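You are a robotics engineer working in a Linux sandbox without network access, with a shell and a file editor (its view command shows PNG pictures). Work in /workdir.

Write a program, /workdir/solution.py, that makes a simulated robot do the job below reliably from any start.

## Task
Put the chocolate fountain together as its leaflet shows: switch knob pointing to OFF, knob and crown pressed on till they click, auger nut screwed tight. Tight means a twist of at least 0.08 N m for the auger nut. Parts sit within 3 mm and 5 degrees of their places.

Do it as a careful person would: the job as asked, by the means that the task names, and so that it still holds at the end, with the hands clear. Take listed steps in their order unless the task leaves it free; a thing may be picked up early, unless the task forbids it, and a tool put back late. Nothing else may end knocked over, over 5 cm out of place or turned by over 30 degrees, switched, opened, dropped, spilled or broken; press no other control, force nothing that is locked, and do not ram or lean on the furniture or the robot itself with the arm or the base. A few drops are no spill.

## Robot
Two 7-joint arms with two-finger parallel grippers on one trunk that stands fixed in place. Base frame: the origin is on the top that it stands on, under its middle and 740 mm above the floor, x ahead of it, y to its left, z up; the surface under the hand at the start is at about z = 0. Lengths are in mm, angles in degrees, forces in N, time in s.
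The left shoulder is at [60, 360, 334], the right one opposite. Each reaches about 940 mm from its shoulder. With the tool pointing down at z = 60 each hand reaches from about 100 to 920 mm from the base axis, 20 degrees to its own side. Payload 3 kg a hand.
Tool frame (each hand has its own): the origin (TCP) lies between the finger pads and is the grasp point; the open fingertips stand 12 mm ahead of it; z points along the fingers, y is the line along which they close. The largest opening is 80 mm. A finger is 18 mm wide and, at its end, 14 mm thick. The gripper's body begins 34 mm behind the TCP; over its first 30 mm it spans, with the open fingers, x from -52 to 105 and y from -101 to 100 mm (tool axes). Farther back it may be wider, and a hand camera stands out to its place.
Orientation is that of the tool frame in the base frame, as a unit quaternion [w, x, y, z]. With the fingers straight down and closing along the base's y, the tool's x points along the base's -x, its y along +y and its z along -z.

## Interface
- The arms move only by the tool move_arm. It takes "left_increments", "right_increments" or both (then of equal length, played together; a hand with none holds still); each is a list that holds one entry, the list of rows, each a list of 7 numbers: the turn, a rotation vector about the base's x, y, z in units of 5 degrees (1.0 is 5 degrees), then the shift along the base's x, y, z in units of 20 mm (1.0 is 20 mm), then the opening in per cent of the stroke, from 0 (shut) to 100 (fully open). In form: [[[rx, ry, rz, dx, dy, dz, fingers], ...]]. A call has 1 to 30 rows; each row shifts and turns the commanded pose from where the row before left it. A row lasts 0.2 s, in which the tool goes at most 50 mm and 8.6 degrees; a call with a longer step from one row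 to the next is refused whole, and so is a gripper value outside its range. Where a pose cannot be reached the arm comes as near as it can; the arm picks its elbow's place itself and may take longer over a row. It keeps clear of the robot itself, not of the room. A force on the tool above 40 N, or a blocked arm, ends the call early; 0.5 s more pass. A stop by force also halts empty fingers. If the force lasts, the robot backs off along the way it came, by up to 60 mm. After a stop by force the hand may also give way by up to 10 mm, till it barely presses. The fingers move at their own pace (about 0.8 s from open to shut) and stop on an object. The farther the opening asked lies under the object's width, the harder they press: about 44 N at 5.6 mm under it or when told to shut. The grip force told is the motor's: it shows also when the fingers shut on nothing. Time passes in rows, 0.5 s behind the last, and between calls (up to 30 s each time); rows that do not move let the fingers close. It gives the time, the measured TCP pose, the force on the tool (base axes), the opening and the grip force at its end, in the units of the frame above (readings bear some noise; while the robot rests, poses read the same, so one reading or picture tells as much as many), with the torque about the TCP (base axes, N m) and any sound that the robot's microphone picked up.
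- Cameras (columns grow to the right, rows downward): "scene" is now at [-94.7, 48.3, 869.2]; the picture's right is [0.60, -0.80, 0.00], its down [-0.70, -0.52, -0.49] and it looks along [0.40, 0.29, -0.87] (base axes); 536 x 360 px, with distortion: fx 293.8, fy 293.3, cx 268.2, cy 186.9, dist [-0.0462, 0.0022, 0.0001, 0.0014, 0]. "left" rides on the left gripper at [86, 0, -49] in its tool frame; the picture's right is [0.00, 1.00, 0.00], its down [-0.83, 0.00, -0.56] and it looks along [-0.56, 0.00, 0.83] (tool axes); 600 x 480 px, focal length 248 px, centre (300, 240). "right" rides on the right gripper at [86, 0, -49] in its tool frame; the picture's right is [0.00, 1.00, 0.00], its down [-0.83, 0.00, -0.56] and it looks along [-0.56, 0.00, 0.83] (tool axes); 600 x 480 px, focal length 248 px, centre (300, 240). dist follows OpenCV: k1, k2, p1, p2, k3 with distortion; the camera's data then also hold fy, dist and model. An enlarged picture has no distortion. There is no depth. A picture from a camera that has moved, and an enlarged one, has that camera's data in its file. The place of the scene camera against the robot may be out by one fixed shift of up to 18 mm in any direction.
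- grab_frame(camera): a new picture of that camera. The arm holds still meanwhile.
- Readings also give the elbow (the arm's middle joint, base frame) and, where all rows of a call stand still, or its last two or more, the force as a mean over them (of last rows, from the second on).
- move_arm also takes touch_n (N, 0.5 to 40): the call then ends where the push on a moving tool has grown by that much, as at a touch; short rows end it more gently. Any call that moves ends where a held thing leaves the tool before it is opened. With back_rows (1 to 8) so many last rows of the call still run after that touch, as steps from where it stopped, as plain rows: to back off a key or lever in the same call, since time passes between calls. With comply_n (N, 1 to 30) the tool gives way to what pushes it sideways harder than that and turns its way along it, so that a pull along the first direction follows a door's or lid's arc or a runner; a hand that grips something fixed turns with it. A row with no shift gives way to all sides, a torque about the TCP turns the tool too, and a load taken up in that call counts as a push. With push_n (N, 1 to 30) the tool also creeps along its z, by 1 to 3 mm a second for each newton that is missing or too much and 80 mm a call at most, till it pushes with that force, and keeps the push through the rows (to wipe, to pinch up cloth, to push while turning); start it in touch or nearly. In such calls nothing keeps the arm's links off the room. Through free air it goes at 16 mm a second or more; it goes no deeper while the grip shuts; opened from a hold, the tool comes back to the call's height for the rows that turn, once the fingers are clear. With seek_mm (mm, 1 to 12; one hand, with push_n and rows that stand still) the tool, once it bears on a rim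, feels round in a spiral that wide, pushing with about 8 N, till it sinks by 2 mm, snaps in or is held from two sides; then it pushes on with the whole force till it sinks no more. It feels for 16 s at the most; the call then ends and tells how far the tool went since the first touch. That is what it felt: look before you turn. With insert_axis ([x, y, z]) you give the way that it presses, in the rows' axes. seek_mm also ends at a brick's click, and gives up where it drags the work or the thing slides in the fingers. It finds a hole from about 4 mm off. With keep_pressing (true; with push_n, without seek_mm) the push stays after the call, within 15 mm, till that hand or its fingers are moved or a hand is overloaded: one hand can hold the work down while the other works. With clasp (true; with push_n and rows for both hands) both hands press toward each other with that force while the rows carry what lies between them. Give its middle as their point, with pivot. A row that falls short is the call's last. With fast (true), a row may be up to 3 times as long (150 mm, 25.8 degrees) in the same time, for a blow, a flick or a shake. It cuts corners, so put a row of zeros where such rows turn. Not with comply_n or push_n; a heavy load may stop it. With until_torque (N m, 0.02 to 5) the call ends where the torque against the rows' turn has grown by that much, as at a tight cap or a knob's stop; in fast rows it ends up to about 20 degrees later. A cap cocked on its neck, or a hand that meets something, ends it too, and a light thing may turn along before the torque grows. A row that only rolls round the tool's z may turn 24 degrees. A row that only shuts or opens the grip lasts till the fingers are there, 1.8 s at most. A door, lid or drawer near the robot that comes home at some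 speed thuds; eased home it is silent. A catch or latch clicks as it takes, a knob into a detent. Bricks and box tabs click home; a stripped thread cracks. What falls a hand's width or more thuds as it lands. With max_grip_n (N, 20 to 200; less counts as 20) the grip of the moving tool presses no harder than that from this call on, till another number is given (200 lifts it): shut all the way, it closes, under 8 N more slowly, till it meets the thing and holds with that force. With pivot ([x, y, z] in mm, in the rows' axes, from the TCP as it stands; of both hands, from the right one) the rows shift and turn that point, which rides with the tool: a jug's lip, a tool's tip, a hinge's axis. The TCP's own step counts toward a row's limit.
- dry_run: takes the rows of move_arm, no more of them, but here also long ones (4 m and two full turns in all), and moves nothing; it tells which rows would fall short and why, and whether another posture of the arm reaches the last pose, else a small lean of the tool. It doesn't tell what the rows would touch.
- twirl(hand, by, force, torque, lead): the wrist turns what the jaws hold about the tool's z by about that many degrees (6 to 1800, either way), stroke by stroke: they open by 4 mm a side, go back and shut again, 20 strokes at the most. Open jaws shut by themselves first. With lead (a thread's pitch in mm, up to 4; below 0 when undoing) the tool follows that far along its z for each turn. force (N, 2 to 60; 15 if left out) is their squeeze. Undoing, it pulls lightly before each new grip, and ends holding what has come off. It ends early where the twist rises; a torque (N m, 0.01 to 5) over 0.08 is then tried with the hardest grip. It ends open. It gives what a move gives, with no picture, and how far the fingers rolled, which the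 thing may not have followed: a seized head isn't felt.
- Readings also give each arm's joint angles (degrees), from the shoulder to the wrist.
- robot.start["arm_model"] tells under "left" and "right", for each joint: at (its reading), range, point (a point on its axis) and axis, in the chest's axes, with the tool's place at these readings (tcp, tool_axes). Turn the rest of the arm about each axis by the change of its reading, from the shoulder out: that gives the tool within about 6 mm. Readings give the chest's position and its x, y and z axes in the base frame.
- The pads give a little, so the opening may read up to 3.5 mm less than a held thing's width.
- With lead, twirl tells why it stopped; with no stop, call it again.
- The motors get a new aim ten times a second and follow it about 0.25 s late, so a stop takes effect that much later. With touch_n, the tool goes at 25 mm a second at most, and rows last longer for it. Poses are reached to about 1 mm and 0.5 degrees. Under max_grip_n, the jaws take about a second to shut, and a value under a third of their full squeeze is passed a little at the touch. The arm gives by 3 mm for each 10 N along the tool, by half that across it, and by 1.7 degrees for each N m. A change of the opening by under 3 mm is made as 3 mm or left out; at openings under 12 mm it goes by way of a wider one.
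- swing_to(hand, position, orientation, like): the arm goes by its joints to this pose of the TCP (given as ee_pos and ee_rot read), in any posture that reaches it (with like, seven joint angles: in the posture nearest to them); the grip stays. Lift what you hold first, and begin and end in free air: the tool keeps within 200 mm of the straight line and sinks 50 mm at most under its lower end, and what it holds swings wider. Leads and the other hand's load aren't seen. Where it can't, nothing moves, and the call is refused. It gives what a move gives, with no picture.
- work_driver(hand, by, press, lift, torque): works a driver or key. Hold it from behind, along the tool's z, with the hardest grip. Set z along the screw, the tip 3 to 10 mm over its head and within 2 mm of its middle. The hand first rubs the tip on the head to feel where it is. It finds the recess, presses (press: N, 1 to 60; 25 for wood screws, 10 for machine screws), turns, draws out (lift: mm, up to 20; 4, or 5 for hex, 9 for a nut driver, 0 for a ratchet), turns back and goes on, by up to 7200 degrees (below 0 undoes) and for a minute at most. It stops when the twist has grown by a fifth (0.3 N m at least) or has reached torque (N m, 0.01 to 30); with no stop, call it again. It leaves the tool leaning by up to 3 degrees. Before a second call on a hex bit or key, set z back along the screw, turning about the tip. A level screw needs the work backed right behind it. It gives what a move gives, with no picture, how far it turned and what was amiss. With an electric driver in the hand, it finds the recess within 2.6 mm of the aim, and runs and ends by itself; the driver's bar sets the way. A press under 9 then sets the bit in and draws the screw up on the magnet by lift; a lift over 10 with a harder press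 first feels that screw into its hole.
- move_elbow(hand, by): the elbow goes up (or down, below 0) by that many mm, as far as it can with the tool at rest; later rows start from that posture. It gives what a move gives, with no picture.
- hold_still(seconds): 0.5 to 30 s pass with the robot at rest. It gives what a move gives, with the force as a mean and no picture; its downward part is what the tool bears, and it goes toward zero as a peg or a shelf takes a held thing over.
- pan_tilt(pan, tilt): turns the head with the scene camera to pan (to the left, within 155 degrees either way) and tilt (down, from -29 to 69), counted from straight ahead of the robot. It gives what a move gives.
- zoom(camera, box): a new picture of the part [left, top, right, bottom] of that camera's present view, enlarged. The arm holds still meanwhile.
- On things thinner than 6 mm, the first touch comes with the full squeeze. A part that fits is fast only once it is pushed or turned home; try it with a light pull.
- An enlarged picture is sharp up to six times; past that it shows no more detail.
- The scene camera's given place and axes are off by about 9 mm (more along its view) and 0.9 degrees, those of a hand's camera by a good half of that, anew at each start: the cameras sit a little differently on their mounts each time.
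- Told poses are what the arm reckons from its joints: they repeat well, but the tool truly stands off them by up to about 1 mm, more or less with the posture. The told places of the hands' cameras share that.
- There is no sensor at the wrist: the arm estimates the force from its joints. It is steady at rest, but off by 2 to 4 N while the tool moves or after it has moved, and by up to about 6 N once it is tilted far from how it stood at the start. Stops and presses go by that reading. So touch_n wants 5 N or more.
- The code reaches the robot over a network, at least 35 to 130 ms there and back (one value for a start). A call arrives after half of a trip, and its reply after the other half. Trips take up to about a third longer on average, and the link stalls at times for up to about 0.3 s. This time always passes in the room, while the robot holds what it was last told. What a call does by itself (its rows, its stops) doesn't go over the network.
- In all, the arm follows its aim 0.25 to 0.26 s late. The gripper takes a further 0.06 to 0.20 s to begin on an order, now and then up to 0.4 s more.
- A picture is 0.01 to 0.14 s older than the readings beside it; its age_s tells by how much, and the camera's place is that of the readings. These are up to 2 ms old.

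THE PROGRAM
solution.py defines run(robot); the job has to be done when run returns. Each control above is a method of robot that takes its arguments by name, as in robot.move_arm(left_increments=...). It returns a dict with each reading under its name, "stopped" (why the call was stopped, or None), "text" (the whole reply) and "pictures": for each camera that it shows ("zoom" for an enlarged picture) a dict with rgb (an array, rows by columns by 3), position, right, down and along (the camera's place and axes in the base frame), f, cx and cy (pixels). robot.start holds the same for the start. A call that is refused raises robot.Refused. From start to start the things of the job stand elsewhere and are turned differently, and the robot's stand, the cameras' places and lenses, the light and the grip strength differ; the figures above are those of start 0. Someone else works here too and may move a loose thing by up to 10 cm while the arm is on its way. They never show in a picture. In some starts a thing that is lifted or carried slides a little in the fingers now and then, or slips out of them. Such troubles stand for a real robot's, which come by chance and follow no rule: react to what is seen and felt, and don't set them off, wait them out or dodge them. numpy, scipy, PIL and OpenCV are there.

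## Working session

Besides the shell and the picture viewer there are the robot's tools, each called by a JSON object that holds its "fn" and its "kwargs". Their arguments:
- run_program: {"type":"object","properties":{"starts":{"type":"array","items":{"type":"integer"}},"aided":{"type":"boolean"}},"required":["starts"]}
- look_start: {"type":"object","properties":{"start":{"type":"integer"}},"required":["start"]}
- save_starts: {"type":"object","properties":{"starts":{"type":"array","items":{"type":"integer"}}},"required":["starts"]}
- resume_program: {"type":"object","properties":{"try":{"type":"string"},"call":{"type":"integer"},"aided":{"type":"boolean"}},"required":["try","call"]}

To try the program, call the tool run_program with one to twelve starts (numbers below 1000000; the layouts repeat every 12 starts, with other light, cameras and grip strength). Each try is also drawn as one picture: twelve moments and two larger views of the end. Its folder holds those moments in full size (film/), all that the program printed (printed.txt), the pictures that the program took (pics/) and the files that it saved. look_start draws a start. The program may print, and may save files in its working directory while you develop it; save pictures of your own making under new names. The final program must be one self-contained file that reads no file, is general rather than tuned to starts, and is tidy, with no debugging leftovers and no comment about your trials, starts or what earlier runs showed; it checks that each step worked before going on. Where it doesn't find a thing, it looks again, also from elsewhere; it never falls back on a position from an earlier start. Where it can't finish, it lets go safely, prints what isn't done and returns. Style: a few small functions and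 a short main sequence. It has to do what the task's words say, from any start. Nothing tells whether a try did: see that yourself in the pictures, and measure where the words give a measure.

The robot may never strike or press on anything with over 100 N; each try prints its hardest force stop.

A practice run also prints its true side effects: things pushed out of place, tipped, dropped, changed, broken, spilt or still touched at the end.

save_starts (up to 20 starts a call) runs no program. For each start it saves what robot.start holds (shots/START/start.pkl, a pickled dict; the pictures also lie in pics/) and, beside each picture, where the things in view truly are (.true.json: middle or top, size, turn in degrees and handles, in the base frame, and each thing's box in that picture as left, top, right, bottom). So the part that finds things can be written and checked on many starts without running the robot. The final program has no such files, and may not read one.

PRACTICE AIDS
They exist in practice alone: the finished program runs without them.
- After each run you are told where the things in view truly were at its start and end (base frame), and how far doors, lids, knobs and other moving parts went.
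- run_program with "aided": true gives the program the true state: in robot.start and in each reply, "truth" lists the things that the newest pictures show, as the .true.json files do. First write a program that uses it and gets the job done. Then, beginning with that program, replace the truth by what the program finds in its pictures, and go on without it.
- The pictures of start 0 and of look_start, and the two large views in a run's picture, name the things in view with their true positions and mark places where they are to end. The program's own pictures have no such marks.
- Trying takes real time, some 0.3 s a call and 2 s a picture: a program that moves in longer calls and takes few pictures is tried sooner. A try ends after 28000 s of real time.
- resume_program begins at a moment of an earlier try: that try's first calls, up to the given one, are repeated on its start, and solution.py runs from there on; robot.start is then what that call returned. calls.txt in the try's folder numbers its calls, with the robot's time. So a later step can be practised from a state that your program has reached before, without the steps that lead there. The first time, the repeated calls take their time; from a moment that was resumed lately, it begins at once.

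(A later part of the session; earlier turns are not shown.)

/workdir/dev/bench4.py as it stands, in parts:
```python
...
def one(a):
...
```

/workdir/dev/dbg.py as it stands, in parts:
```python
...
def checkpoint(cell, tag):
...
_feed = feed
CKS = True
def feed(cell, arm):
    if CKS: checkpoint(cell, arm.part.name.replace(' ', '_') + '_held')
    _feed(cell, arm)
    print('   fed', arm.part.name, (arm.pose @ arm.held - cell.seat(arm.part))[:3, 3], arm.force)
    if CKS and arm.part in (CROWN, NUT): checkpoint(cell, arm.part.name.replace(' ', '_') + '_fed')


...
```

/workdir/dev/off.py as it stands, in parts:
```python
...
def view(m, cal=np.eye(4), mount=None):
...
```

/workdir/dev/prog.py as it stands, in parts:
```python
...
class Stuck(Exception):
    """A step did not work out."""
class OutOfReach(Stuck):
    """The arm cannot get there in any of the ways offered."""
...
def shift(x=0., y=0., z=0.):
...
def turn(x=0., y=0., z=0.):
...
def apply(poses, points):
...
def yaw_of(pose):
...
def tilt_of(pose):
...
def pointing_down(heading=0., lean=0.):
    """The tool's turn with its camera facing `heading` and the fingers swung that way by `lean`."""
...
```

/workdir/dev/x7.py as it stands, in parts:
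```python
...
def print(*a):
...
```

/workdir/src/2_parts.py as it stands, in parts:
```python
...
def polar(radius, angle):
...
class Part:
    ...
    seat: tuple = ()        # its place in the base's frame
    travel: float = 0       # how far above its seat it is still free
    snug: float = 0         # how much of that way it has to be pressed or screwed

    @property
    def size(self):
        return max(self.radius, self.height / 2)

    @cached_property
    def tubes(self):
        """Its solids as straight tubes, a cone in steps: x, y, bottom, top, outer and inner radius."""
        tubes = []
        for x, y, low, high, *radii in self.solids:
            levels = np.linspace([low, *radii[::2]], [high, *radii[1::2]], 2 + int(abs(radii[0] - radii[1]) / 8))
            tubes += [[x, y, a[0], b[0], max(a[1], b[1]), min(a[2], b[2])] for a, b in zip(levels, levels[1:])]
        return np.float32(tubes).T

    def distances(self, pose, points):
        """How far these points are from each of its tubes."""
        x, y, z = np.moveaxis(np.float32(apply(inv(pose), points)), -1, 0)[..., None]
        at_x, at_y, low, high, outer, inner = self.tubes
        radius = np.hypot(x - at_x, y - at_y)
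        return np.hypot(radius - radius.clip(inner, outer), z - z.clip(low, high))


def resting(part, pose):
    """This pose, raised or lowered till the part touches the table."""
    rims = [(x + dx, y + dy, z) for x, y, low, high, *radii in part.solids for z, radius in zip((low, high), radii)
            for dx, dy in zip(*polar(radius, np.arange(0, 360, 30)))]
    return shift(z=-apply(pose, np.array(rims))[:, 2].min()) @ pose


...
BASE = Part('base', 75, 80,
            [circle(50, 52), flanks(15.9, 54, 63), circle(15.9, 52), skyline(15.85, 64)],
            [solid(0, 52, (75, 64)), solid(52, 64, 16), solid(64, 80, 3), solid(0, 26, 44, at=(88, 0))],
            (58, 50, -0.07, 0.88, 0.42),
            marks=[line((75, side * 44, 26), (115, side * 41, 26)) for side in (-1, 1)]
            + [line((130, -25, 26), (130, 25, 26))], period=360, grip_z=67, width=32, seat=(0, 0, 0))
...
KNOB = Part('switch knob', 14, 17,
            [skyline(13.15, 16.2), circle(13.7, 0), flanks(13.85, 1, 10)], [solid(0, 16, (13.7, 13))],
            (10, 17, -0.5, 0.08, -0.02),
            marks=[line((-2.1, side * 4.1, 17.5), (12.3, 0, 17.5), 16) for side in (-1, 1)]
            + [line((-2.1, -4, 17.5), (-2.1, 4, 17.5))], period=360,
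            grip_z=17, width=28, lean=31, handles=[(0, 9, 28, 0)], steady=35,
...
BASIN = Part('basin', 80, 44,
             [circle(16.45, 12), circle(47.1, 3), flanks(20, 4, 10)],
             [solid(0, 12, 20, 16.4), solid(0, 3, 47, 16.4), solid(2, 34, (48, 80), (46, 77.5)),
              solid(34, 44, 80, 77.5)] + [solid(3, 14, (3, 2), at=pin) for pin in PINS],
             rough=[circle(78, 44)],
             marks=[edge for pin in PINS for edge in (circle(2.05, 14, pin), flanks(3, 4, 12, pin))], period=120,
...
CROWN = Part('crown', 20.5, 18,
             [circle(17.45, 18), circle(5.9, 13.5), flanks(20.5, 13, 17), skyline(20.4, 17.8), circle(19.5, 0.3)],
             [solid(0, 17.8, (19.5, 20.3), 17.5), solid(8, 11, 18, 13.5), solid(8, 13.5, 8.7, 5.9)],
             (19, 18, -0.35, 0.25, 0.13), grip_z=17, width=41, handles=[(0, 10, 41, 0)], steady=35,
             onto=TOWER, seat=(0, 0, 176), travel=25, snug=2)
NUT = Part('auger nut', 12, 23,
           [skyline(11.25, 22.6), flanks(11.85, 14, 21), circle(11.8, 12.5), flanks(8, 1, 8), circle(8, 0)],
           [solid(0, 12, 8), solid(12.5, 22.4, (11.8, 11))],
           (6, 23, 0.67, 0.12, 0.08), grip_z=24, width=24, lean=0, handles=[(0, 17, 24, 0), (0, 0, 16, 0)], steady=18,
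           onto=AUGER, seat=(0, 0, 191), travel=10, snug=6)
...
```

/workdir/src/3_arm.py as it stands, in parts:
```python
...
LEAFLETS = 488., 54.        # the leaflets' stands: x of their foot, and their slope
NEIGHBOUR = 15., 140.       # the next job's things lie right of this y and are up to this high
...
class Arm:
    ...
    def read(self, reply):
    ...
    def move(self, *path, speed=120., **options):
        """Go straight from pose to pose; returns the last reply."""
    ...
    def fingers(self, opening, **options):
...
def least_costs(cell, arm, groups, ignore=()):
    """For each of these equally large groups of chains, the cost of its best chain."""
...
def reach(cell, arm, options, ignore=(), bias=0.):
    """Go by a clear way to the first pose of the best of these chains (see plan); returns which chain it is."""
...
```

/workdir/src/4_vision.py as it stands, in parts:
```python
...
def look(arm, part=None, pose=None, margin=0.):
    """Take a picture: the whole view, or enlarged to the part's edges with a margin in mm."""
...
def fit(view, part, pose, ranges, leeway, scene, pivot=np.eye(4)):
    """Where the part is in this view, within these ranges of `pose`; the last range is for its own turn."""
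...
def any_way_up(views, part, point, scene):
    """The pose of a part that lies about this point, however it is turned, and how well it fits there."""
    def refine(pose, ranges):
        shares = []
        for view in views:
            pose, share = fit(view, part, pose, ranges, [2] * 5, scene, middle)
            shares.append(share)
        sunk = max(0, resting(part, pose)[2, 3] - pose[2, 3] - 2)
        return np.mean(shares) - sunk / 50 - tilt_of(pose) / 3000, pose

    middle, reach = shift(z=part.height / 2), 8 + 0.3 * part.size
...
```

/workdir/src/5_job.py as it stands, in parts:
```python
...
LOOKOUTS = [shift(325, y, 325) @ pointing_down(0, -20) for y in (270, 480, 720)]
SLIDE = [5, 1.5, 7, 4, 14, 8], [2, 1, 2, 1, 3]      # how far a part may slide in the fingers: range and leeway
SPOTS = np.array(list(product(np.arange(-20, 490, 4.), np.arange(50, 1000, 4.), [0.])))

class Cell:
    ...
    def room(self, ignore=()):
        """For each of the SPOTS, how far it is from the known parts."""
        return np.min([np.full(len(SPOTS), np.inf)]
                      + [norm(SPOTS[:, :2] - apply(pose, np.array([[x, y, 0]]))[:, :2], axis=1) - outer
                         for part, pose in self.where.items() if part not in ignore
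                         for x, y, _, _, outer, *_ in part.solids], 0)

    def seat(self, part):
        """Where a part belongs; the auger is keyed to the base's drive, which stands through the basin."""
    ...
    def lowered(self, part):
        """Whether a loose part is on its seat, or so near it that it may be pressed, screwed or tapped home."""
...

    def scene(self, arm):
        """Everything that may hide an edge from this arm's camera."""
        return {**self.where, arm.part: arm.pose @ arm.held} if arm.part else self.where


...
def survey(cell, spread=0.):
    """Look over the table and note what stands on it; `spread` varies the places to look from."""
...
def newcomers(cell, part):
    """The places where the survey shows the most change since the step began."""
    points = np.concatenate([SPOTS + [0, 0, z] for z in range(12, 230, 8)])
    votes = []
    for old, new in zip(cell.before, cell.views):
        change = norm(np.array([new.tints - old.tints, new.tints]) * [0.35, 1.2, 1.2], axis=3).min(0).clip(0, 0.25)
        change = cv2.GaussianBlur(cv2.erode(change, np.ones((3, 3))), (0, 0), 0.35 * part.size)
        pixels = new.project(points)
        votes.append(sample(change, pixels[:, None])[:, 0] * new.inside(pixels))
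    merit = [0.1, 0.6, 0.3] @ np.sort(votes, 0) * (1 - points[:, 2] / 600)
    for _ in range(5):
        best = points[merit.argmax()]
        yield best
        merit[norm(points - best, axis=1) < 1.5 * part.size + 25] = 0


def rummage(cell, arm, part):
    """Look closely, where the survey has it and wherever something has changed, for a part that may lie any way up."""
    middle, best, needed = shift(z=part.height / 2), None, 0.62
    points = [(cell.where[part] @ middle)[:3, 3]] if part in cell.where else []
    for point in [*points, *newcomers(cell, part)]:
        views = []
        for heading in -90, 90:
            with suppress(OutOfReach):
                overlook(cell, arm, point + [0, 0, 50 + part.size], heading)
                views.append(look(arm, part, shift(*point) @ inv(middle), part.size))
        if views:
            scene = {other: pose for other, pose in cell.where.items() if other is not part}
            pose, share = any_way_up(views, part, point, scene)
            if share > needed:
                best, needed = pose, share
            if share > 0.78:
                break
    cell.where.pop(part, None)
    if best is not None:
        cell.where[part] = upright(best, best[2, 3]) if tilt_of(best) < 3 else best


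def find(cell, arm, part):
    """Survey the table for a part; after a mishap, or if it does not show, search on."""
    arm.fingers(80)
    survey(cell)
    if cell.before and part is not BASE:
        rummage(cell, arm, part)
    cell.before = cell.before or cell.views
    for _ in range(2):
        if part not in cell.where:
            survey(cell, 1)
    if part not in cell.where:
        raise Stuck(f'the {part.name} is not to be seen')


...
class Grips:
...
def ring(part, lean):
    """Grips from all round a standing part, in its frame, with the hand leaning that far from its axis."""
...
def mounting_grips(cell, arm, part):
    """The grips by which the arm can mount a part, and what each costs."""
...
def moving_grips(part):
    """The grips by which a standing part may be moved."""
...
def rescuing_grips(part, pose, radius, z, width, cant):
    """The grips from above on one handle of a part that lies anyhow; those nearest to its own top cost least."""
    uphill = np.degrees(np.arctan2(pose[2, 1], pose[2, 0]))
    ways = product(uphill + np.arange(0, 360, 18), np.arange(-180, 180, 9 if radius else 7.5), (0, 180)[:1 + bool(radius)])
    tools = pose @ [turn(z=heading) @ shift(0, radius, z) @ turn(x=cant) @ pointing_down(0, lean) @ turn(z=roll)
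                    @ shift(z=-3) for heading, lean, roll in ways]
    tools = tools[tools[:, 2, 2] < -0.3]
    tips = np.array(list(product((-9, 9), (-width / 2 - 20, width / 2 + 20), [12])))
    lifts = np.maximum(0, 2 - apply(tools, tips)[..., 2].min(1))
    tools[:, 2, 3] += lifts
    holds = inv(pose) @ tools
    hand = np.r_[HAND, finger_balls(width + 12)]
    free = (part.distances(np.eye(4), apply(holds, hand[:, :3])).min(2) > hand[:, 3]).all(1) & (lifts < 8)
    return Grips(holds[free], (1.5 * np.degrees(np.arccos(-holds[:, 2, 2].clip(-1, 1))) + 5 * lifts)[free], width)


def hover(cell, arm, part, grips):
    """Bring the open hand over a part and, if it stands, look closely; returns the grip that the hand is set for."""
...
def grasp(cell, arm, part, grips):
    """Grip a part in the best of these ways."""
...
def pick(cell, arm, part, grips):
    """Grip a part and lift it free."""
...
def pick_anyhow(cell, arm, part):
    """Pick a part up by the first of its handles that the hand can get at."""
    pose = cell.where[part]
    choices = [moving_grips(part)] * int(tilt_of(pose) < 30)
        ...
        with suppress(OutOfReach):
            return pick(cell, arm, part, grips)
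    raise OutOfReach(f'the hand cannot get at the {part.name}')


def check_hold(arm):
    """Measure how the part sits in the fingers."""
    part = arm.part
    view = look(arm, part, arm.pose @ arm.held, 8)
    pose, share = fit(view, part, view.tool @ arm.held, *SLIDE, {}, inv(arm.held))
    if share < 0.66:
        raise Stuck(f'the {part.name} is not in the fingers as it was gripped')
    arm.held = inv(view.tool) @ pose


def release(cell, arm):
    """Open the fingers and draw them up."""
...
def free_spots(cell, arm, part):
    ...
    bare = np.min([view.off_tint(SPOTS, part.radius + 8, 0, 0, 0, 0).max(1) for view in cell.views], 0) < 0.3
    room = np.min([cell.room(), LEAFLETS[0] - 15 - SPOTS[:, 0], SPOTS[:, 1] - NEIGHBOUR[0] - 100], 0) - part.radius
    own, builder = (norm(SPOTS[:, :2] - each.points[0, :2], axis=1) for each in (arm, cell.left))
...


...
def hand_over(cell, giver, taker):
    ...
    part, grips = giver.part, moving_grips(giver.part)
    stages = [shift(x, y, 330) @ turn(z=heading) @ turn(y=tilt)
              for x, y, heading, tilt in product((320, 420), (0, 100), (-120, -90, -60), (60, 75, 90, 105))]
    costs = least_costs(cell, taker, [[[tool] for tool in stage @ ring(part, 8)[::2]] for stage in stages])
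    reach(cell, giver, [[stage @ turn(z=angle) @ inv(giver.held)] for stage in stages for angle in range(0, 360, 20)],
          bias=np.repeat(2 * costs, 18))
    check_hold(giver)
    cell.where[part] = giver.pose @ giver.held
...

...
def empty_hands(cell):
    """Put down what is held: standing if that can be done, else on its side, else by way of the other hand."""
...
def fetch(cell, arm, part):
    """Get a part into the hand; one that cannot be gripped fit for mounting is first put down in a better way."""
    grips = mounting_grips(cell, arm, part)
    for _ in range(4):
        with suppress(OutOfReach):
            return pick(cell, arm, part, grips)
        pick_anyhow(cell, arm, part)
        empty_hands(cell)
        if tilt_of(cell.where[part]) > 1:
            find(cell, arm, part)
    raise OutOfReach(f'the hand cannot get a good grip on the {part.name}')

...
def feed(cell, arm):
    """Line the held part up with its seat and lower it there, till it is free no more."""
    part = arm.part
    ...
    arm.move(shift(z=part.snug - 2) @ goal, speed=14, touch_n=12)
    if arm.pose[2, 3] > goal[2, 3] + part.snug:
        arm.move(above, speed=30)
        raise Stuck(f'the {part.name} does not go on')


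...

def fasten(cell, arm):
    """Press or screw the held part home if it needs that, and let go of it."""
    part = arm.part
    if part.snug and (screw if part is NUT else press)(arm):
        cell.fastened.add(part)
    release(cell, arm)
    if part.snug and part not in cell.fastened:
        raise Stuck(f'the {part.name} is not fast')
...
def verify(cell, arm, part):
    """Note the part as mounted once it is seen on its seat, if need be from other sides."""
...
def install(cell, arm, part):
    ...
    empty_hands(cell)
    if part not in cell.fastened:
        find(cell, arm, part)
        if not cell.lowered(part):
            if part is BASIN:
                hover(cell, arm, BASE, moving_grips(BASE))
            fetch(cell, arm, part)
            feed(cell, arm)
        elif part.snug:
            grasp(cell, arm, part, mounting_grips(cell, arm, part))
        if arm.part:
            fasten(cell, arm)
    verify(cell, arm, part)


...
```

```bash
cd /workdir; sed -n '/Trouble: the switch knob slipped/,/checkpoint switch_knob_done/p' runs/042_start72/log.txt | cut -c1-210; echo; sed -n '/checkpoint auger_done/,/checkpoint tower_done/p' runs/042_start69/log.txt | cut -c1-200 | grep -v "plan-q.*lean 0" | head -80
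```

```text
Trouble: the switch knob slipped out of the fingers.
[89] t=159.9 any_way_up switch knob from [ 97.63 766.67   8.5 ] middle [ 97.45 765.8    7.84] axis [ 0.01  0.   -1.  ] tilt 179 share 0.88 (7s)
   survey: {'base': [363, 466], 'switch knob': [97, 766]} missing []
[93] t=171.5 reach [ 84. 785.  56.] lean 30 q [-80.  24. -12. 132.  26.  54.  12.] plan-q [-9. -1.  9.  0. -4. -2.  3.] err 0.2/0.1 (2.5s)
[101] t=187.8 fit#39 switch knob at [320.86  98.78 330.75] yaw -46.4 tilt 60.2 moved [-0.39 -1.37 -0.3 ] [ 0.11 -0.42 -0.06] share 0.91 (0.2s)
[104] t=193.3 reach [297.  52. 366.] lean 53 q [ 77. -26. -12. 163.  22. -12.   8.] plan-q [ -5.   0.  -1.   1. -24.   0.  19.] err 0.3/0.1 (4.7s)
[109] t=201.9 move_arm stopped=None z=[361.2, 118.4, 288.0] F=[2.3, 1.0, 4.6] gap=36.5 {'the left wrist leant on something, up to 13 N': ''}
[111] t=207.8 move_arm stopped=None z=[200.2, 780.7, 350.7] F=[-0.9, -0.8, -1.9] gap=36.5 {'the left wrist leant on something, up to 13 N': ''}
[114] t=218.6 reach [304. 277.  60.] lean 8 q [  75.   43.   -6.  100.   -3.   31. -137.] plan-q [-3. -0.  4. -0. -4.  0.  3.] err 0.6/0.1 (12.8s)
[116] t=222.7 move_arm stopped=stopped in row 10 (right hand): TOUCH z=[200.5, 780.3, 350.5] F=[-1.1, -0.7, -1.7] gap=36.5 {}
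[124] t=240.5 reach [305. 277.  56.] lean 31 q [-31.  13.  50. 159. -31.  47.   4.] plan-q [ 51.  -5. -47.   1.  14.  -4. -10.] err 0.3/0.1 (3.1s)
[125] t=240.5 fit#40 switch knob at [303.23 277.69  -0.62] yaw -44.0 tilt 0.0 moved [-0.77 -0.31 -0.62] [  -0.   -0. -164.] share 0.95 (0.5s)
[128] t=244.7 reach [304. 278.  55.] lean 19 q [-38.   5.  54. 168. -17.  29.   4.] plan-q [ 56.  -3. -53.   0.  10.  -1.  -7.] err 0.3/0.1 (3.0s)
[129] t=244.7 fit#41 switch knob at [303.51 277.42  -0.24] yaw -44.0 tilt 0.0 moved [ 0.28 -0.27 -0.24] [0.   0.   0.01] share 0.97 (1.2s)
[131] t=248.2 reach [304. 277.  56.] lean 19 q [-38.   5.  54. 168. -17.  29.   3.] plan-q [ 56.  -2. -53.   0.  10.  -1.  -7.] err 0.3/0.1 (2.7s)
[132] t=248.2 fit#42 switch knob at [303.29 277.31  -0.37] yaw -44.0 tilt 0.0 moved [-0.22 -0.12 -0.37] [ 0.  0. -0.] share 0.97 (0.7s)
[138] t=261.4 reach [ 84. 778.  62.] lean 19 q [-89.  16.   5. 145. -38.  32. -35.] plan-q [ 7. -0. -6.  0.  2. -0. -1.] err 0.5/0.3 (8.2s)
[140] t=265.4 move_arm stopped=stopped in row 10 (left hand): TOUCH z=[84.8, 778.2, 18.9] F=[-1.1, 1.3, -0.9] gap=26.3 {}
[146] t=276.3 reach [ 83. 778.  56.] lean 31 q [-103.   17.   10.  145.   57.   34.   34.] plan-q [ 3.  0. -3. -0.  1.  1. -1.] err 0.3/0.1 (4.8s)
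[147] t=276.3 fit#43 switch knob at [ 84.91 778.34  -0.08] yaw 0.4 tilt 0.0 moved [ 0.91  0.34 -0.08] [0.  0.  0.4] share 0.94 (0.4s)
[149] t=277.9 reach [ 84. 778.  56.] lean 31 q [-103.   18.   10.  145.   57.   34.   34.] plan-q [ 3. -0. -3. -0.  1.  1. -1.] err 0.0/0.2 (1.0s)
[150] t=277.9 fit#44 switch knob at [ 84.69 778.33  -0.02] yaw 0.4 tilt 0.0 moved [-0.22 -0.01 -0.02] [0.   0.   0.05] share 0.94 (0.7s)
=== checkpoint switch_knob_held after call 154 t=284.1
[155] t=284.1 fit#45 switch knob HELD at [ 84.72 778.74  37.04] yaw 0.2 tilt 0.5 moved [-1.44 -0.93 -0.62] [-0.35  0.43 -0.3 ] share 0.98 (0.3s)
[158] t=292.7 reach [283. 469.  95.] lean 31 q [-58.  -3.  38. 163. -12.  49. -12.] plan-q [ 32.   1. -33.  -0.  -2.   0.   2.] err 0.4/0.1 (10.5s)
[159] t=292.7 fit#46 switch shaft at [260.7  469.74  26.06] yaw 178.0 tilt 0.0 moved [-0.04  0.3   0.06] [0. 0. 0.] share 1.00 (0.0s)
[161] t=294.4 fit#47 switch knob HELD at [260.89 470.31  50.32] yaw 178.0 tilt 0.6 moved [-0.02  0.03  0.23] [ 0.08 -0.41  0.18] share 0.98 (0.2s)
   fed switch knob [0.32 0.11 2.75] [-1.6 -0.4 -1.2]
[168] t=302.6 move_arm stopped=None z=[261.2, 468.9, 45.4] F=[-4.2, -2.1, 13.5] gap=26.8 {'heard': 'snap'}
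[172] t=306.6 fit#48 switch knob at [261.18 469.74  25.21] yaw 178.0 tilt 1.3 moved [ 0.49 -0.01 -0.85] [ 0.33 -1.27 -0.06] share 0.95 (0.6s)
=== checkpoint switch_knob_done after call 172 t=306.6

=== checkpoint auger_done after call 150 t=218.6
   survey: {'base': [379, 480], 'tower': [196, 790]} missing []
[163] t=238.1 reach [197. 790. 167.] lean 0 q [-55.   0. -18. 146.   0.  33. -35.] plan-q [-18.  -0.  18.   0.  -0.  -0.   0.] err 0.5/0.1 (2.6s)
[164] t=238.1 fit#69 tower at [190.54 796.54  -0.09] yaw 159.4 tilt 0.0 moved [-5.19  6.44 -0.09] [  -0.     -0.   -177.72] share 0.11 (1.9s)
Trouble: the tower is not where it was expected.
[183] t=271.8 any_way_up tower from [201.23 879.39  65.  ] middle [198.84 879.23  64.09] axis [-0.  0.  1.] tilt 0 share 0.89 (57s)
   survey: {'base': [379, 480], 'tower': [199, 879]} missing []
[186] t=294.1 reach [199. 879. 166.] lean 0 q [-43.  15. -32. 129.  12.  39.  30.] plan-q [-32.  -2.  31.   0. -12.  -1.   9.] err 0.5/0.1 (1.9s)
[187] t=294.1 fit#78 tower at [199.3  879.29  -0.02] yaw -141.5 tilt 0.0 moved [0.15 0.19 0.89] [ 0.    0.   -0.15] share 0.91 (1.9s)
[189] t=297.1 reach [200. 879. 167.] lean 0 q [-45.  14. -30. 130.  11.  38.  16.] plan-q [-30.  -2.  30.  -0. -11.  -0.   8.] err 0.5/0.2 (2.2s)
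[190] t=297.1 fit#79 tower at [199.38 879.14   0.01] yaw -141.4 tilt 0.0 moved [ 0.08 -0.15  0.92] [0.   0.   0.08] share 0.95 (1.4s)
=== checkpoint tower_held after call 194 t=304.3
[195] t=304.3 fit#80 tower HELD at [199.16 879.44  49.08] yaw -141.4 tilt 0.2 moved [-0.99 -0.94  0.78] [-0.11 -0.01  0.08] share 0.92 (0.7s)
[197] t=307.7 move_arm stopped=stopped in row 10 (left hand): the held thing left the tool z=[398.9, 647.0, 301.8] F=[-0.1, 0.9, -1.5] gap=0.0 {'heard': 'thud'}
Trouble: the tower slipped out of the fingers.
[216] t=338.2 any_way_up tower from [484.36 390.49  65.  ] middle [518.96 406.49  77.2 ] axis [0.09 0.99 0.11] tilt 84 share 0.53 (24s)
[223] t=368.7 any_way_up tower from [480. 774.  12.] middle [478.68 790.42  26.19] axis [ 0.19  0.97 -0.17] tilt 100 share 0.81 (31s)
   survey: {'base': [379, 480], 'tower': [466, 728]} missing []
[229] t=396.9 reach [447. 778.  76.] lean 37 q [-50.  29.  -4. 121.  66.  42. -27.] plan-q [-17.   1.  18.   1.  -9.  -6.   4.] err 0.4/0.1 (2.7s)
[235] t=410.8 reach [ 92. 817.  82.] lean 0 q [-44.  19. -37. 144.  29.  24.   1.] plan-q [-42.  -4.  37.   1. -28.  -3.  20.] err 0.1/0.1 (7.8s)
[237] t=414.7 move_arm stopped=stopped in row 9 (left hand): TOUCH z=[92.4, 816.6, 40.2] F=[-0.3, -0.9, 3.1] gap=51.8 {}
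[256] t=447.1 any_way_up tower from [489.46 393.56  65.  ] middle [520.55 406.87  74.16] axis [0.09 0.99 0.09] tilt 85 share 0.53 (22s)
[263] t=477.2 any_way_up tower from [ 64. 858.  12.] middle [ 75.15 842.02  22.12] axis [-0.27  0.94 -0.21] tilt 102 share 0.70 (22s)
[271] t=514.1 any_way_up tower from [124. 786.  92.] middle [ 67.21 812.17  74.06] axis [-0.33 -0.05  0.94] tilt 20 share 0.42 (20s)
[278] t=545.1 any_way_up tower from [304. 486.  12.] middle [320.95 502.76  28.89] axis [-0.99  0.15 -0.04] tilt 92 share 0.59 (15s)
[286] t=579.1 any_way_up tower from [248.  50.  20.] middle [266.2   25.49  51.17] axis [ 0.99 -0.01  0.12] tilt 83 share 0.40 (26s)
[294] t=619.9 any_way_up tower from [256. 146. 108.] middle [272.48 141.89 111.22] axis [0.47 0.29 0.84] tilt 33 share 0.47 (19s)
   survey: {'base': [379, 480], 'tower': [93, 781]} missing []
[299] t=649.1 reach [ 53. 916.  54.] lean 35 q [-58.  55. -43.  92.  39.  86. -10.] plan-q [-34. -11.  42.   2. -30. -10.  19.] err 0.4/0.1 (4.4s)
[306] t=667.4 reach [ 99. 784. 160.] lean 68 q [ -82.   37.   -7.   99.    8.  112. -178.] plan-q [-5. -0.  6.  0. -2. -1.  2.] err 0.5/0.2 (11.2s)
[308] t=671.3 move_arm stopped=stopped in row 9 (left hand): TOUCH z=[99.6, 783.2, 119.5] F=[0.2, -0.7, -0.4] gap=31.2 {}
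[313] t=678.6 reach [100. 778. 167.] lean 1 q [ -78.   -4.   -7.  152.   -2.   32. -188.] plan-q [-6.  0.  7.  0.  2. -0. -1.] err 0.3/0.3 (2.4s)
[314] t=678.6 fit#97 tower at [103.32 775.95  -0.05] yaw 31.2 tilt 0.0 moved [ 3.32 -2.05 -0.05] [  0.     0.   121.24] share 0.93 (0.6s)
[316] t=680.9 reach [103. 776. 167.] lean 0 q [ -78.   -5.   -6.  153.   -1.   32. -187.] plan-q [-6.  0.  6. -0.  1.  0. -1.] err 0.1/0.1 (1.4s)
[317] t=680.9 fit#98 tower at [103.23 776.37  -0.06] yaw 31.2 tilt 0.0 moved [-0.09  0.41 -0.06] [ 0.    0.   -0.01] share 0.93 (0.3s)
=== checkpoint tower_held after call 321 t=688.3
[322] t=688.3 fit#99 tower HELD at [103.03 776.09  49.56] yaw 31.1 tilt 0.2 moved [ 1.15 -0.74  0.02] [ 0.09  0.02 -0.16] share 0.91 (0.2s)
[324] t=690.1 move_arm stopped=stopped in row 3 (left hand): the held thing left the tool z=[201.4, 747.0, 206.4] F=[-1.5, 1.5, -1.0] gap=0.0 {}
Trouble: the tower slipped out of the fingers.
[343] t=722.6 any_way_up tower from [485.48 391.38  65.  ] middle [521.   407.01  70.8 ] axis [0.1  0.99 0.05] tilt 87 share 0.52 (22s)
[350] t=754.5 any_way_up tower from [272. 830.  12.] middle [271.88 829.45  24.88] axis [ 0.88  0.46 -0.13] tilt 98 share 0.85 (19s)
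   survey: {'base': [379, 480], 'tower': [215, 799]} missing []
[354] t=778.8 reach [342. 866.  56.] lean 37 q [-67.  49.  14.  87. -26.  82. -14.] plan-q [ 10.  -1. -13.   1.   9.  -3.  -5.] err 0.2/0.2 (2.3s)
[360] t=792.5 reach [100. 780. 161.] lean 60 q [-117.   38.   39.  105.  -17.  106. -168.] plan-q [ 34.  -7. -38.   0.  13.  -3. -15.] err 0.3/0.3 (6.9s)
[362] t=796.5 move_arm stopped=stopped in row 10 (left hand): TOUCH z=[100.3, 780.3, 118.6] F=[0.4, 0.5, -1.0] gap=31.4 {}
[367] t=803.7 reach [100. 778. 167.] lean 0 q [-123.   -6.   39.  152.    7.   32. -164.] plan-q [ 38.   1. -39.  -0.  -7.  -0.   5.] err 0.2/0.1 (2.1s)
[368] t=803.7 fit#108 tower at [100.32 778.12  -0.12] yaw 28.6 tilt 0.0 moved [ 0.32  0.12 -0.12] [  -0.    -0.  -121.4] share 0.94 (0.5s)
[370] t=807.0 reach [100. 778. 167.] lean 0 q [-122.   -6.   39.  152.    7.   32. -166.] plan-q [ 38.   1. -39.  -0.  -7.   0.   5.] err 0.2/0.2 (1.7s)
[371] t=807.0 fit#109 tower at [100.22 778.26  -0.03] yaw 28.6 tilt 0.0 moved [-0.1   0.14 -0.03] [ 0.    0.   -0.01] share 0.93 (0.4s)
=== checkpoint tower_held after call 375 t=814.3
[376] t=814.3 fit#110 tower HELD at [ 99.25 786.03  39.09] yaw 32.2 tilt 5.9 moved [ 0.52  7.65 -9.86] [6.07 0.55 3.68] share 0.54 (0.4s)
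Trouble: the tower is not in the fingers as it was gripped.
[379] t=819.7 reach [100. 778. 161.] lean 0 q [-122.   -4.   38.  152.    6.   31. -194.] plan-q [ 37.   1. -38.  -0.  -6.   0.   4.] err 0.5/0.2 (3.0s)
[381] t=822.4 move_arm stopped=stopped in row 3 (left hand): TOUCH z=[99.8, 778.5, 135.5] F=[-1.9, -1.3, 0.2] gap=31.0 {}
[400] t=861.6 any_way_up tower from [ 99.19 779.63  65.  ] middle [ 98.73 777.41  64.06] axis [-0.01  0.    1.  ] tilt 0 share 0.90 (21s)
   survey: {'base': [379, 480], 'tower': [99, 777]} missing []
[403] t=886.4 reach [100. 777. 167.] lean 0 q [-98.  -5.  14. 152.   2.  32.  76.] plan-q [ 14.   0. -14.  -0.  -3.  -0.   2.] err 0.7/0.1 (1.5s)
[404] t=886.4 fit#119 tower at [ 99.18 777.42  -0.15] yaw 117.7 tilt 0.0 moved [0.06 0.04 0.8 ] [  0.     0.   119.91] share 0.91 (0.4s)
[406] t=888.6 reach [ 99. 778. 166.] lean 0 q [-97.  -4.  13. 152.   2.  32.  62.] plan-q [ 12.   0. -13.   0.  -2.   0.   2.] err 0.2/0.1 (1.6s)
[407] t=888.6 fit#120 tower at [ 99.03 777.55  -0.05] yaw 117.7 tilt 0.0 moved [-0.15  0.14  0.89] [0.   0.   0.02] share 0.92 (0.3s)
=== checkpoint tower_held after call 411 t=896.5
[412] t=896.5 fit#121 tower HELD at [ 99.21 777.79  50.08] yaw 117.9 tilt 0.0 moved [ 0.26 -1.29  0.98] [ 0.03 -0.15  0.26] share 0.95 (0.4s)
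[414] t=900.7 reach [381. 534. 355.] lean 0 q [-62. -39.  30. 147.  19.  69.  43.] plan-q [ 39.   5. -34.   1. -22.  -3.  19.] err 0.6/0.2 (5.8s)
[415] t=900.7 fit#122 basin at [378.01 479.67  51.54] yaw -61.2 tilt 0.0 moved [-0.42  0.03 -0.32] [ 0.    0.   -0.03] share 0.99 (0.3s)
[417] t=903.0 fit#123 tower HELD at [378.81 481.19 212.11] yaw 59.0 tilt 0.2 moved [-0.08 -0.04  0.06] [0.03 0.03 0.21] share 0.94 (0.4s)
   fed tower [ 0.86 -0.15  0.2 ] [-0.9 -1.1  1.8]
[423] t=919.3 fit#124 tower at [378.84 480.01  54.79] yaw 59.2 tilt 0.1 moved [0.83 0.34 0.25] [-0.06  0.05  0.28] share 0.93 (0.3s)
=== checkpoint tower_done after call 423 t=919.3
```

View /workdir/runs/042_start72/film.png

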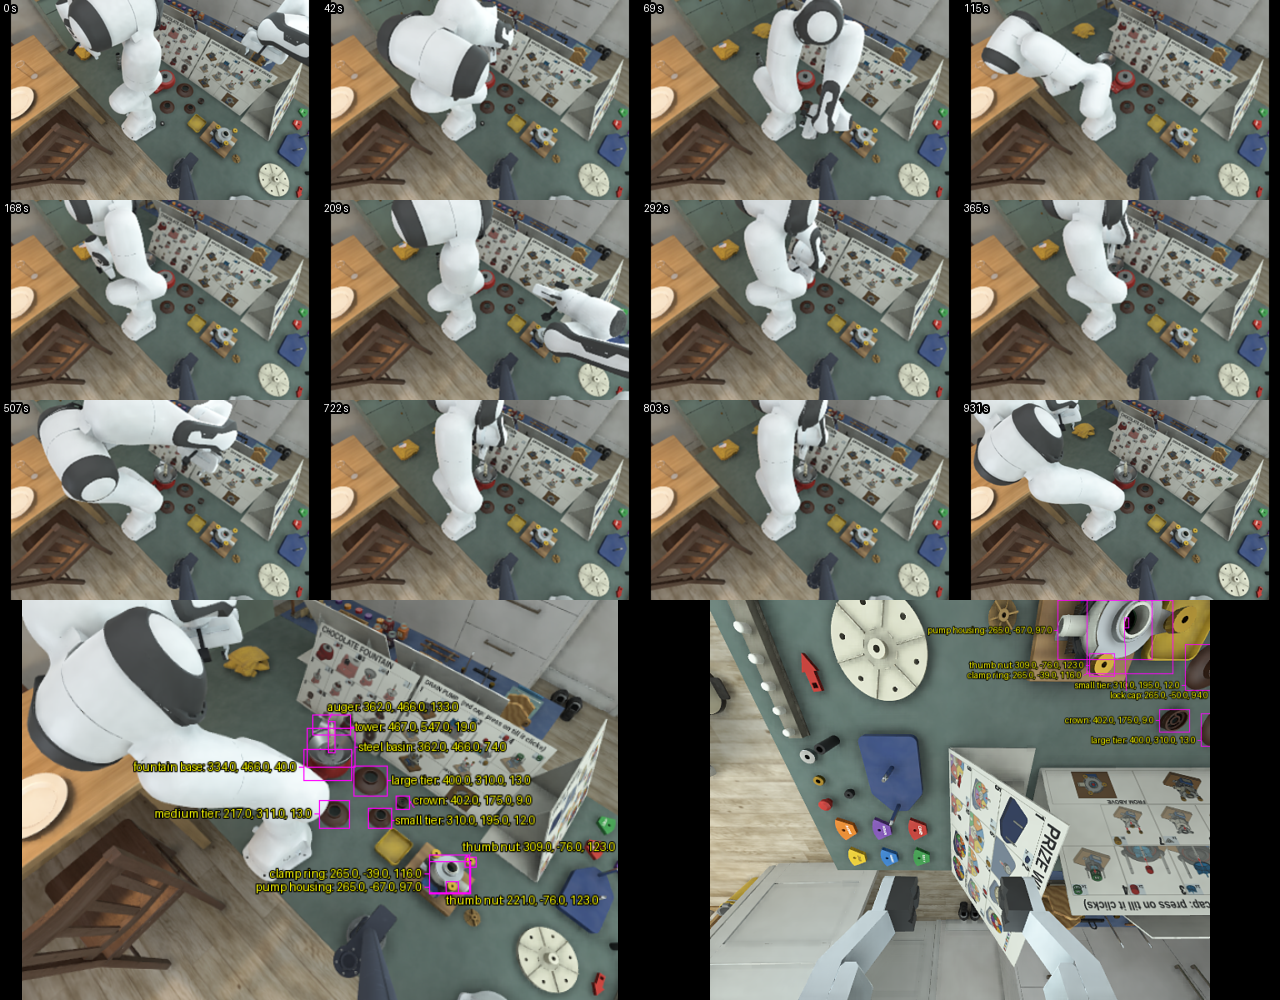

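```bash
cd /workdir; rm -rf dev/src_042; cp -r src dev/src_042; python3 - <<'EOF'
import re
def sub(path, old, new, n=1):
    s = open(path).read(); assert s.count(old) >= 1, (path, old); open(path, 'w').write(s.replace(old, new, n))
P2, A, V, J = 'src/2_parts.py', 'src/3_arm.py', 'src/4_vision.py', 'src/5_job.py'
sub(P2, '''    def distances(self, pose, points):''', '''    @cached_property
    def rims(self):
        """Points round the foot and the top of each of its solids."""
        return np.array([(x + dx, y + dy, z) for x, y, low, high, *radii in self.solids
                         for z, radius in zip((low, high), radii) for dx, dy in zip(*polar(radius, np.arange(0, 360, 30)))])

    def distances(self, pose, points):''')
sub(P2, '''    rims = [(x + dx, y + dy, z) for x, y, low, high, *radii in part.solids for z, radius in zip((low, high), radii)
            for dx, dy in zip(*polar(radius, np.arange(0, 360, 30)))]
    return shift(z=-apply(pose, np.array(rims))[:, 2].min()) @ pose
''', '''    return shift(z=-apply(pose, part.rims)[:, 2].min()) @ pose


def gaps_to(scene, points):
    """How far each of these points is from the parts of a scene."""
    return np.min([part.distances(pose, points).min(-1) for part, pose in scene.items()], 0)
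''')
sub(V, '''        sunk = max(0, resting(part, pose)[2, 3] - pose[2, 3] - 2)
        return np.mean(shares) - sunk / 50 - tilt_of(pose) / 3000, pose''', '''        sunk = max(0, resting(part, pose)[2, 3] - pose[2, 3] - 2)
        buried = np.mean(gaps_to(scene, apply(pose, part.rims)) == 0)
        return np.mean(shares) - sunk / 50 - max(0, buried - 0.15) - tilt_of(pose) / 3000, pose''')
sub(J, '''SLIDE = [5, 1.5, 7, 4, 14, 8], [2, 1, 2, 1, 3]      # how far a part may slide in the fingers: range and leeway
''', '''SLIDES = [5, 1.5, 7, 4, 14, 8], [6, 2, 13, 6, 14, 25]      # how far a part may slide in the fingers: a little, a lot
''')
sub(J, '''        """For each of the SPOTS, how far it is from the known parts."""
        return np.min([np.full(len(SPOTS), np.inf)]
''', '''        """For each of the SPOTS, how far it is from the leaflets and the known parts."""
        return np.min([LEAFLETS[0] - SPOTS[:, 0]]
''')
sub(J, '''    def scene(self, arm):''', '''    def others(self, part):
        return {other: pose for other, pose in self.where.items() if other is not part}

    def scene(self, arm):''')
sub(J, '''def rummage(cell, arm, part):
    """Look closely, where the survey has it and wherever something has changed, for a part that may lie any way up."""
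    middle, best, needed = shift(z=part.height / 2), None, 0.62
    points = [(cell.where[part] @ middle)[:3, 3]] if part in cell.where else []
    for point in [*points, *newcomers(cell, part)]:''', '''def rummage(cell, arm, part, hints):
    """Look closely, at these poses and wherever something has changed, for a part that may lie any way up."""
    middle, best, needed = shift(z=part.height / 2), None, 0.62
    for point in [*((pose @ middle)[:3, 3] for pose in hints if pose is not None), *newcomers(cell, part)]:''')
sub(J, '''            scene = {other: pose for other, pose in cell.where.items() if other is not part}
            pose, share = any_way_up(views, part, point, scene)''', '''            pose, share = any_way_up(views, part, point, cell.others(part))''')
sub(J, '''    arm.fingers(80)
    survey(cell)
    if cell.before and part is not BASE:
        rummage(cell, arm, part)''', '''    last = cell.where.get(part)
    arm.fingers(80)
    survey(cell)
    if cell.before and part is not BASE:
        rummage(cell, arm, part, [last, cell.where.get(part)])''')
sub(J, '''    return Grips(holds[free], (1.5 * np.degrees(np.arccos(-holds[:, 2, 2].clip(-1, 1))) + 5 * lifts)[free], width)''',
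'''    costs = 1.5 * np.degrees(np.arccos(-holds[:, 2, 2].clip(-1, 1))) + 45 * (holds[:, 2, 0] < 0) + 5 * lifts
    return Grips(holds[free], costs[free], width)''')
sub(J, '''    """The grips from above on one handle of a part that lies anyhow; those nearest to its own top cost least."""''',
'''    """The grips from above on one handle of a part that lies anyhow; best with hand and camera toward its top."""''')
sub(J, '''    view = look(arm, part, arm.pose @ arm.held, 8)
    pose, share = fit(view, part, view.tool @ arm.held, *SLIDE, {}, inv(arm.held))
    if share < 0.66:
        raise Stuck(f'the {part.name} is not in the fingers as it was gripped')
    arm.held = inv(view.tool) @ pose
''', '''    view = look(arm, part, arm.pose @ arm.held, 8)
    fits = [fit(view, part, view.tool @ arm.held, ranges, [2, 1, 2, 1, 3], {}, inv(arm.held)) for ranges in SLIDES]
    pose, share = fits[int(fits[1][1] > fits[0][1] + 0.04)]
    if share < 0.66:
        raise Stuck(f'the {part.name} is not in the fingers as it was gripped')
    arm.held = inv(view.tool) @ pose
''')
sub(J, '''    room = np.min([cell.room(), LEAFLETS[0] - 15 - SPOTS[:, 0], SPOTS[:, 1] - NEIGHBOUR[0] - 100], 0) - part.radius''',
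'''    room = np.minimum(cell.room(), SPOTS[:, 1] - NEIGHBOUR[0] - 100) - part.radius''')
sub(J, '''    stages = [shift(x, y, 330) @ turn(z=heading) @ turn(y=tilt)
              for x, y, heading, tilt in product((320, 420), (0, 100), (-120, -90, -60), (60, 75, 90, 105))]
    costs = least_costs(cell, taker, [[[tool] for tool in stage @ ring(part, 8)[::2]] for stage in stages])
    reach(cell, giver, [[stage @ turn(z=angle) @ inv(giver.held)] for stage in stages for angle in range(0, 360, 20)],
          bias=np.repeat(2 * costs, 18))
''', '''    stages = [shift(x, y, 350) @ turn(z=heading) @ turn(y=tilt)
              for x, y, heading, tilt in product((320, 420), (0, 100), (-120, -90, -60), (60, 75, 90, 105))]
    costs = least_costs(cell, taker, [[[tool] for tool in stage @ ring(part, 8)[::2]] for stage in stages])
    tools = np.array([stage @ turn(z=angle) @ inv(giver.held) for stage in stages for angle in range(0, 360, 20)])
    reach(cell, giver, [[tool, tool @ shift(z=-60)] for tool in tools], bias=np.repeat(2 * costs, 18) + 80 * tools[:, 2, 2])
''')
sub(J, '''    """Pick a part up by the first of its handles that the hand can get at."""''', '''    """Pick a part up by the first of its handles that the hand can get at, if there is one."""''')
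sub(J, '''    raise OutOfReach(f'the hand cannot get at the {part.name}')
''', '''

def rake(cell, arm, part):
    """Push a part that the hand cannot get at toward open table, with the fingers shut."""
    rims, room = apply(cell.where[part], part.rims), cell.room([part])
    merit = np.minimum(room, 140) - 0.5 * np.maximum(0, 330 - norm(SPOTS[:, :2] - arm.points[0, :2], axis=1))
    middle, strokes, costs = rims.mean(0), [], []
    for angle, length in product(range(0, 360, 15), (50, 110)):
        way = turn(z=angle)[:3, 0]
        swept = rims + np.linspace(15, length, 6)[:, None, None] * way
        if gaps_to(cell.others(part), swept).min() > 1 and swept[-1, :, 0].max() < max(LEAFLETS[0], *rims[:, 0]):
            start = shift(*(middle - (np.max((middle - rims) @ way) + 21) * way)[:2], 17)
            strokes += [[shift(*step * way) @ start @ pointing_down(heading, lean) for step in (0, length / 2, length + 8)]
                        for heading, lean in product(range(0, 360, 30), (15, 0, -20, -40))]
            costs += [-4 * merit[norm(SPOTS - middle - length * way, axis=1).argmin()]] * 48
    arm.fingers(0)
    costs += least_costs(cell, arm, [[stroke[1:]] for stroke in strokes], [part])
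    start, _, end = strokes[reach(cell, arm, [[shift(z=60) @ start, start] for start, *_ in strokes], bias=costs)]
    if not arm.move(start, speed=25, touch_n=7)['stopped']:
        arm.move(end, speed=25, touch_n=12)
    cell.where[part] = shift(*(arm.pose - start)[:2, 3]) @ cell.where[part]
    arm.move(shift(z=60) @ arm.aim, speed=50)
''')
sub(J, '''    for _ in range(4):
        with suppress(OutOfReach):
            return pick(cell, arm, part, grips)
        pick_anyhow(cell, arm, part)
        empty_hands(cell)
        if tilt_of(cell.where[part]) > 1:
            find(cell, arm, part)
''', '''    for _ in range(5):
        with suppress(OutOfReach):
            return pick(cell, arm, part, grips)
        pick_anyhow(cell, arm, part)
        if raked := not arm.part:
            rake(cell, arm, part)
        empty_hands(cell)
        if raked or tilt_of(cell.where[part]) > 1:
            find(cell, arm, part)
''')
sub(J, '''    """Line the held part up with its seat and lower it there, till it is free no more."""''',
       '''    """Line the held part up with its seat and lower it till it is free no more; tells whether it went on."""''')
sub(J, '''    if arm.pose[2, 3] > goal[2, 3] + part.snug:
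        arm.move(above, speed=30)
        raise Stuck(f'the {part.name} does not go on')
''', '''    if blocked := arm.pose[2, 3] > goal[2, 3] + part.snug:
        arm.move(above, speed=30)
    return not blocked
''')
sub(J, '''def fasten(cell, arm):
    """Press or screw the held part home if it needs that, and let go of it."""
    part = arm.part
    if part.snug and (screw if part is NUT else press)(arm):
        cell.fastened.add(part)
    release(cell, arm)
''', '''def point(cell, arm):
    """Turn the held knob on its shaft till it points to OFF, which is away from the basin."""
    check_hold(arm)
    knob = arm.aim @ arm.held
    error = yaw_of(inv(cell.seat(KNOB)) @ knob)
    if abs(error) > 1.5:
        arm.move(knob @ turn(z=-error) @ inv(arm.held), speed=15)


def fasten(cell, arm):
    """Press or screw the held part home if it needs that, and let go of it."""
    part = arm.part
    if part.snug and part not in cell.fastened and (screw if part is NUT else press)(arm):
        cell.fastened.add(part)
    if part is KNOB:
        with suppress(Stuck):
            point(cell, arm)
    release(cell, arm)
''')
sub(J, '''    if part not in cell.fastened:
        find(cell, arm, part)
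        if not cell.lowered(part):
            if part is BASIN:
                hover(cell, arm, BASE, moving_grips(BASE))
            fetch(cell, arm, part)
            feed(cell, arm)
        elif part.snug:
            grasp(cell, arm, part, mounting_grips(cell, arm, part))
        if arm.part:
            fasten(cell, arm)
    verify(cell, arm, part)
''', '''    if part in cell.fastened:
        cell.where[part] = cell.seat(part)
    else:
        find(cell, arm, part)
    if not cell.lowered(part):
        if part is BASIN:
            hover(cell, arm, BASE, moving_grips(BASE))
        fetch(cell, arm, part)
        if not any(feed(cell, arm) for _ in range(3)):
            raise Stuck(f'the {part.name} does not go on')
    elif part.snug:
        grasp(cell, arm, part, mounting_grips(cell, arm, part))
    if arm.part:
        fasten(cell, arm)
    verify(cell, arm, part)
''')
sub('dev/dbg.py', '''    _feed(cell, arm)
    print('   fed', arm.part.name, (arm.pose @ arm.held - cell.seat(arm.part))[:3, 3], arm.force)
    if CKS and arm.part in (CROWN, NUT): checkpoint(cell, arm.part.name.replace(' ', '_') + '_fed')
''', '''    ok = _feed(cell, arm)
    print('   fed' if ok else 'Trouble: BLOCKED', arm.part.name, (arm.pose @ arm.held - cell.seat(arm.part))[:3, 3], arm.force)
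    if CKS and arm.part in (CROWN, NUT): checkpoint(cell, arm.part.name.replace(' ', '_') + '_fed')
    return ok
''')
EOF
dev/build.sh dev/dbg.py dev/x7.py; cat dev/off.py; cat dev/vstat.py | head -30
```

```text
1573 solution.py
import pickle, json, glob, sys, time, types, os, numpy as np, cv2
sys.path.insert(0, '/workdir/dev')
import prog as P
from prog import shift, turn, apply, inv, norm
from PIL import Image
from scipy.spatial.transform import Rotation
np.set_printoptions(precision=2, suppress=True, linewidth=190)
def pic(png):
    d = json.load(open(png[:-4] + '.json')); d['rgb'] = np.array(Image.open(png).convert('RGB')); return d
def load(run, cal=None):
    """views of a run"""
    meta = pickle.load(open(run + '/meta.pkl', 'rb'))
    files = [f for f in sorted(glob.glob(run + '/pics/*.png')) if '/000_' not in f]
    extra = {}
    if isinstance(meta, dict): extra, meta = meta, meta['meta']
    files = files[len(files) - len(meta):]
    out = []
    for f, m in zip(files, meta):
        side = m['side']
        if 'mount' in extra: mount = extra['mount'][side]
        else:
            c = P.camera_pose(pic(run + f'/pics/000_{side}.png'))
            k = int(run.split('start')[-1])
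            mount = None
        out.append(dict(m, file=f, mount=mount))
    return out
def view(m, cal=np.eye(4), mount=None):
    arm = types.SimpleNamespace(correction=cal, mount=m['mount'] if mount is None else mount, gap=m['gap'][m['side']])
    v = P.View(arm, pic(m['file'])); v.file = m['file']; return v
NAMES = {'base': 'fountain base', 'basin': 'steel basin'}
def true_pose(T, part):
    t = T[NAMES.get(part.name, part.name)]; x, y, z = t['centre']
    if part is P.BASE: return shift(x, y) @ turn(z=t['yaw'] - 90) @ shift(-27.5)
    return shift(x, y, t['foot_top_z'][0]) @ turn(z=t['yaw'] - 90) @ shift(9. * (part is P.TOWER))
def truths(ms):
    T = {}
    for m in ms:
        for t in m['truth'] or []: T[t['name']] = t
    return T
def draw(v, items, scene={}, scale=1):
    im = pic(v.file)['rgb'].copy(); im = cv2.resize(im, None, fx=scale, fy=scale, interpolation=cv2.INTER_CUBIC)
    for part, pose, edges in items:
        pts, _ = v.outline(part, pose, edges, scene)
        for u in (v.project(apply(pose, pts)) + 0.5) * scale - 0.5:
            cv2.circle(im, tuple((u * 16).round().astype(int).tolist()), 16, (0, 255, 0), -1, cv2.LINE_AA, 4)
    return im[::-1, ::-1]
def sheet(ims, path, cols):
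    ims = list(ims) + [np.zeros_like(ims[0])] * (-len(ims) % cols)
    Image.fromarray(np.vstack([np.hstack(ims[i:i + cols]) for i in range(0, len(ims), cols)])).save(path)
RUNS = ['/workdir/runs/009_start0'] + sorted(glob.glob('/workdir/runs/010_*'))
def survey_run(run):
    ms = load(run)
    mount = inv(shift(325, 480, 325) @ P.pointing_down(0, -20)) @ P.camera_pose(pic(ms[1]['file']))
    for m in ms: m['mount'] = mount
    return ms
import sys, glob, pickle, numpy as np
sys.path.insert(0, '/workdir/dev'); from prog import *
np.set_printoptions(precision=1, suppress=True, linewidth=190)
S = {}
for d in sorted(sum((glob.glob(f'/workdir/runs/{r}*') for r in sys.argv[1:]), [])):
    for f in pickle.load(open(d + '/meta.pkl', 'rb'))['fits']:
        if tuple(f['leeway']) == (2, 2, 3, 1, 1): k = 'verify'
        elif f['pivot'][2, 2] < 0: k = 'held'
        elif f['ranges'][0] == 10: k = 'hover'
        elif f['ranges'][0] == 6: k = 'seat'
        else: continue
        o = difference(f['pose'], f['out'])[0]
        S.setdefault((k, f['part']), []).append([norm(o[:2]), o[2], tilt_of(f['out']), 100 * f['share']])
for k in sorted(S):
    a = np.array(S[k]); print(f'{k[0]:7}{k[1]:13}{len(a):3} xy med/max {np.median(a[:,0]):.1f}/{a[:,0].max():.1f} z {a[:,1].min():.1f}..{np.median(a[:,1]):.1f}..{a[:,1].max():.1f} tilt max {a[:,2].max():.1f} share', np.sort(a[:, 3])[:3].round().astype(int), round(np.median(a[:, 3])))
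```

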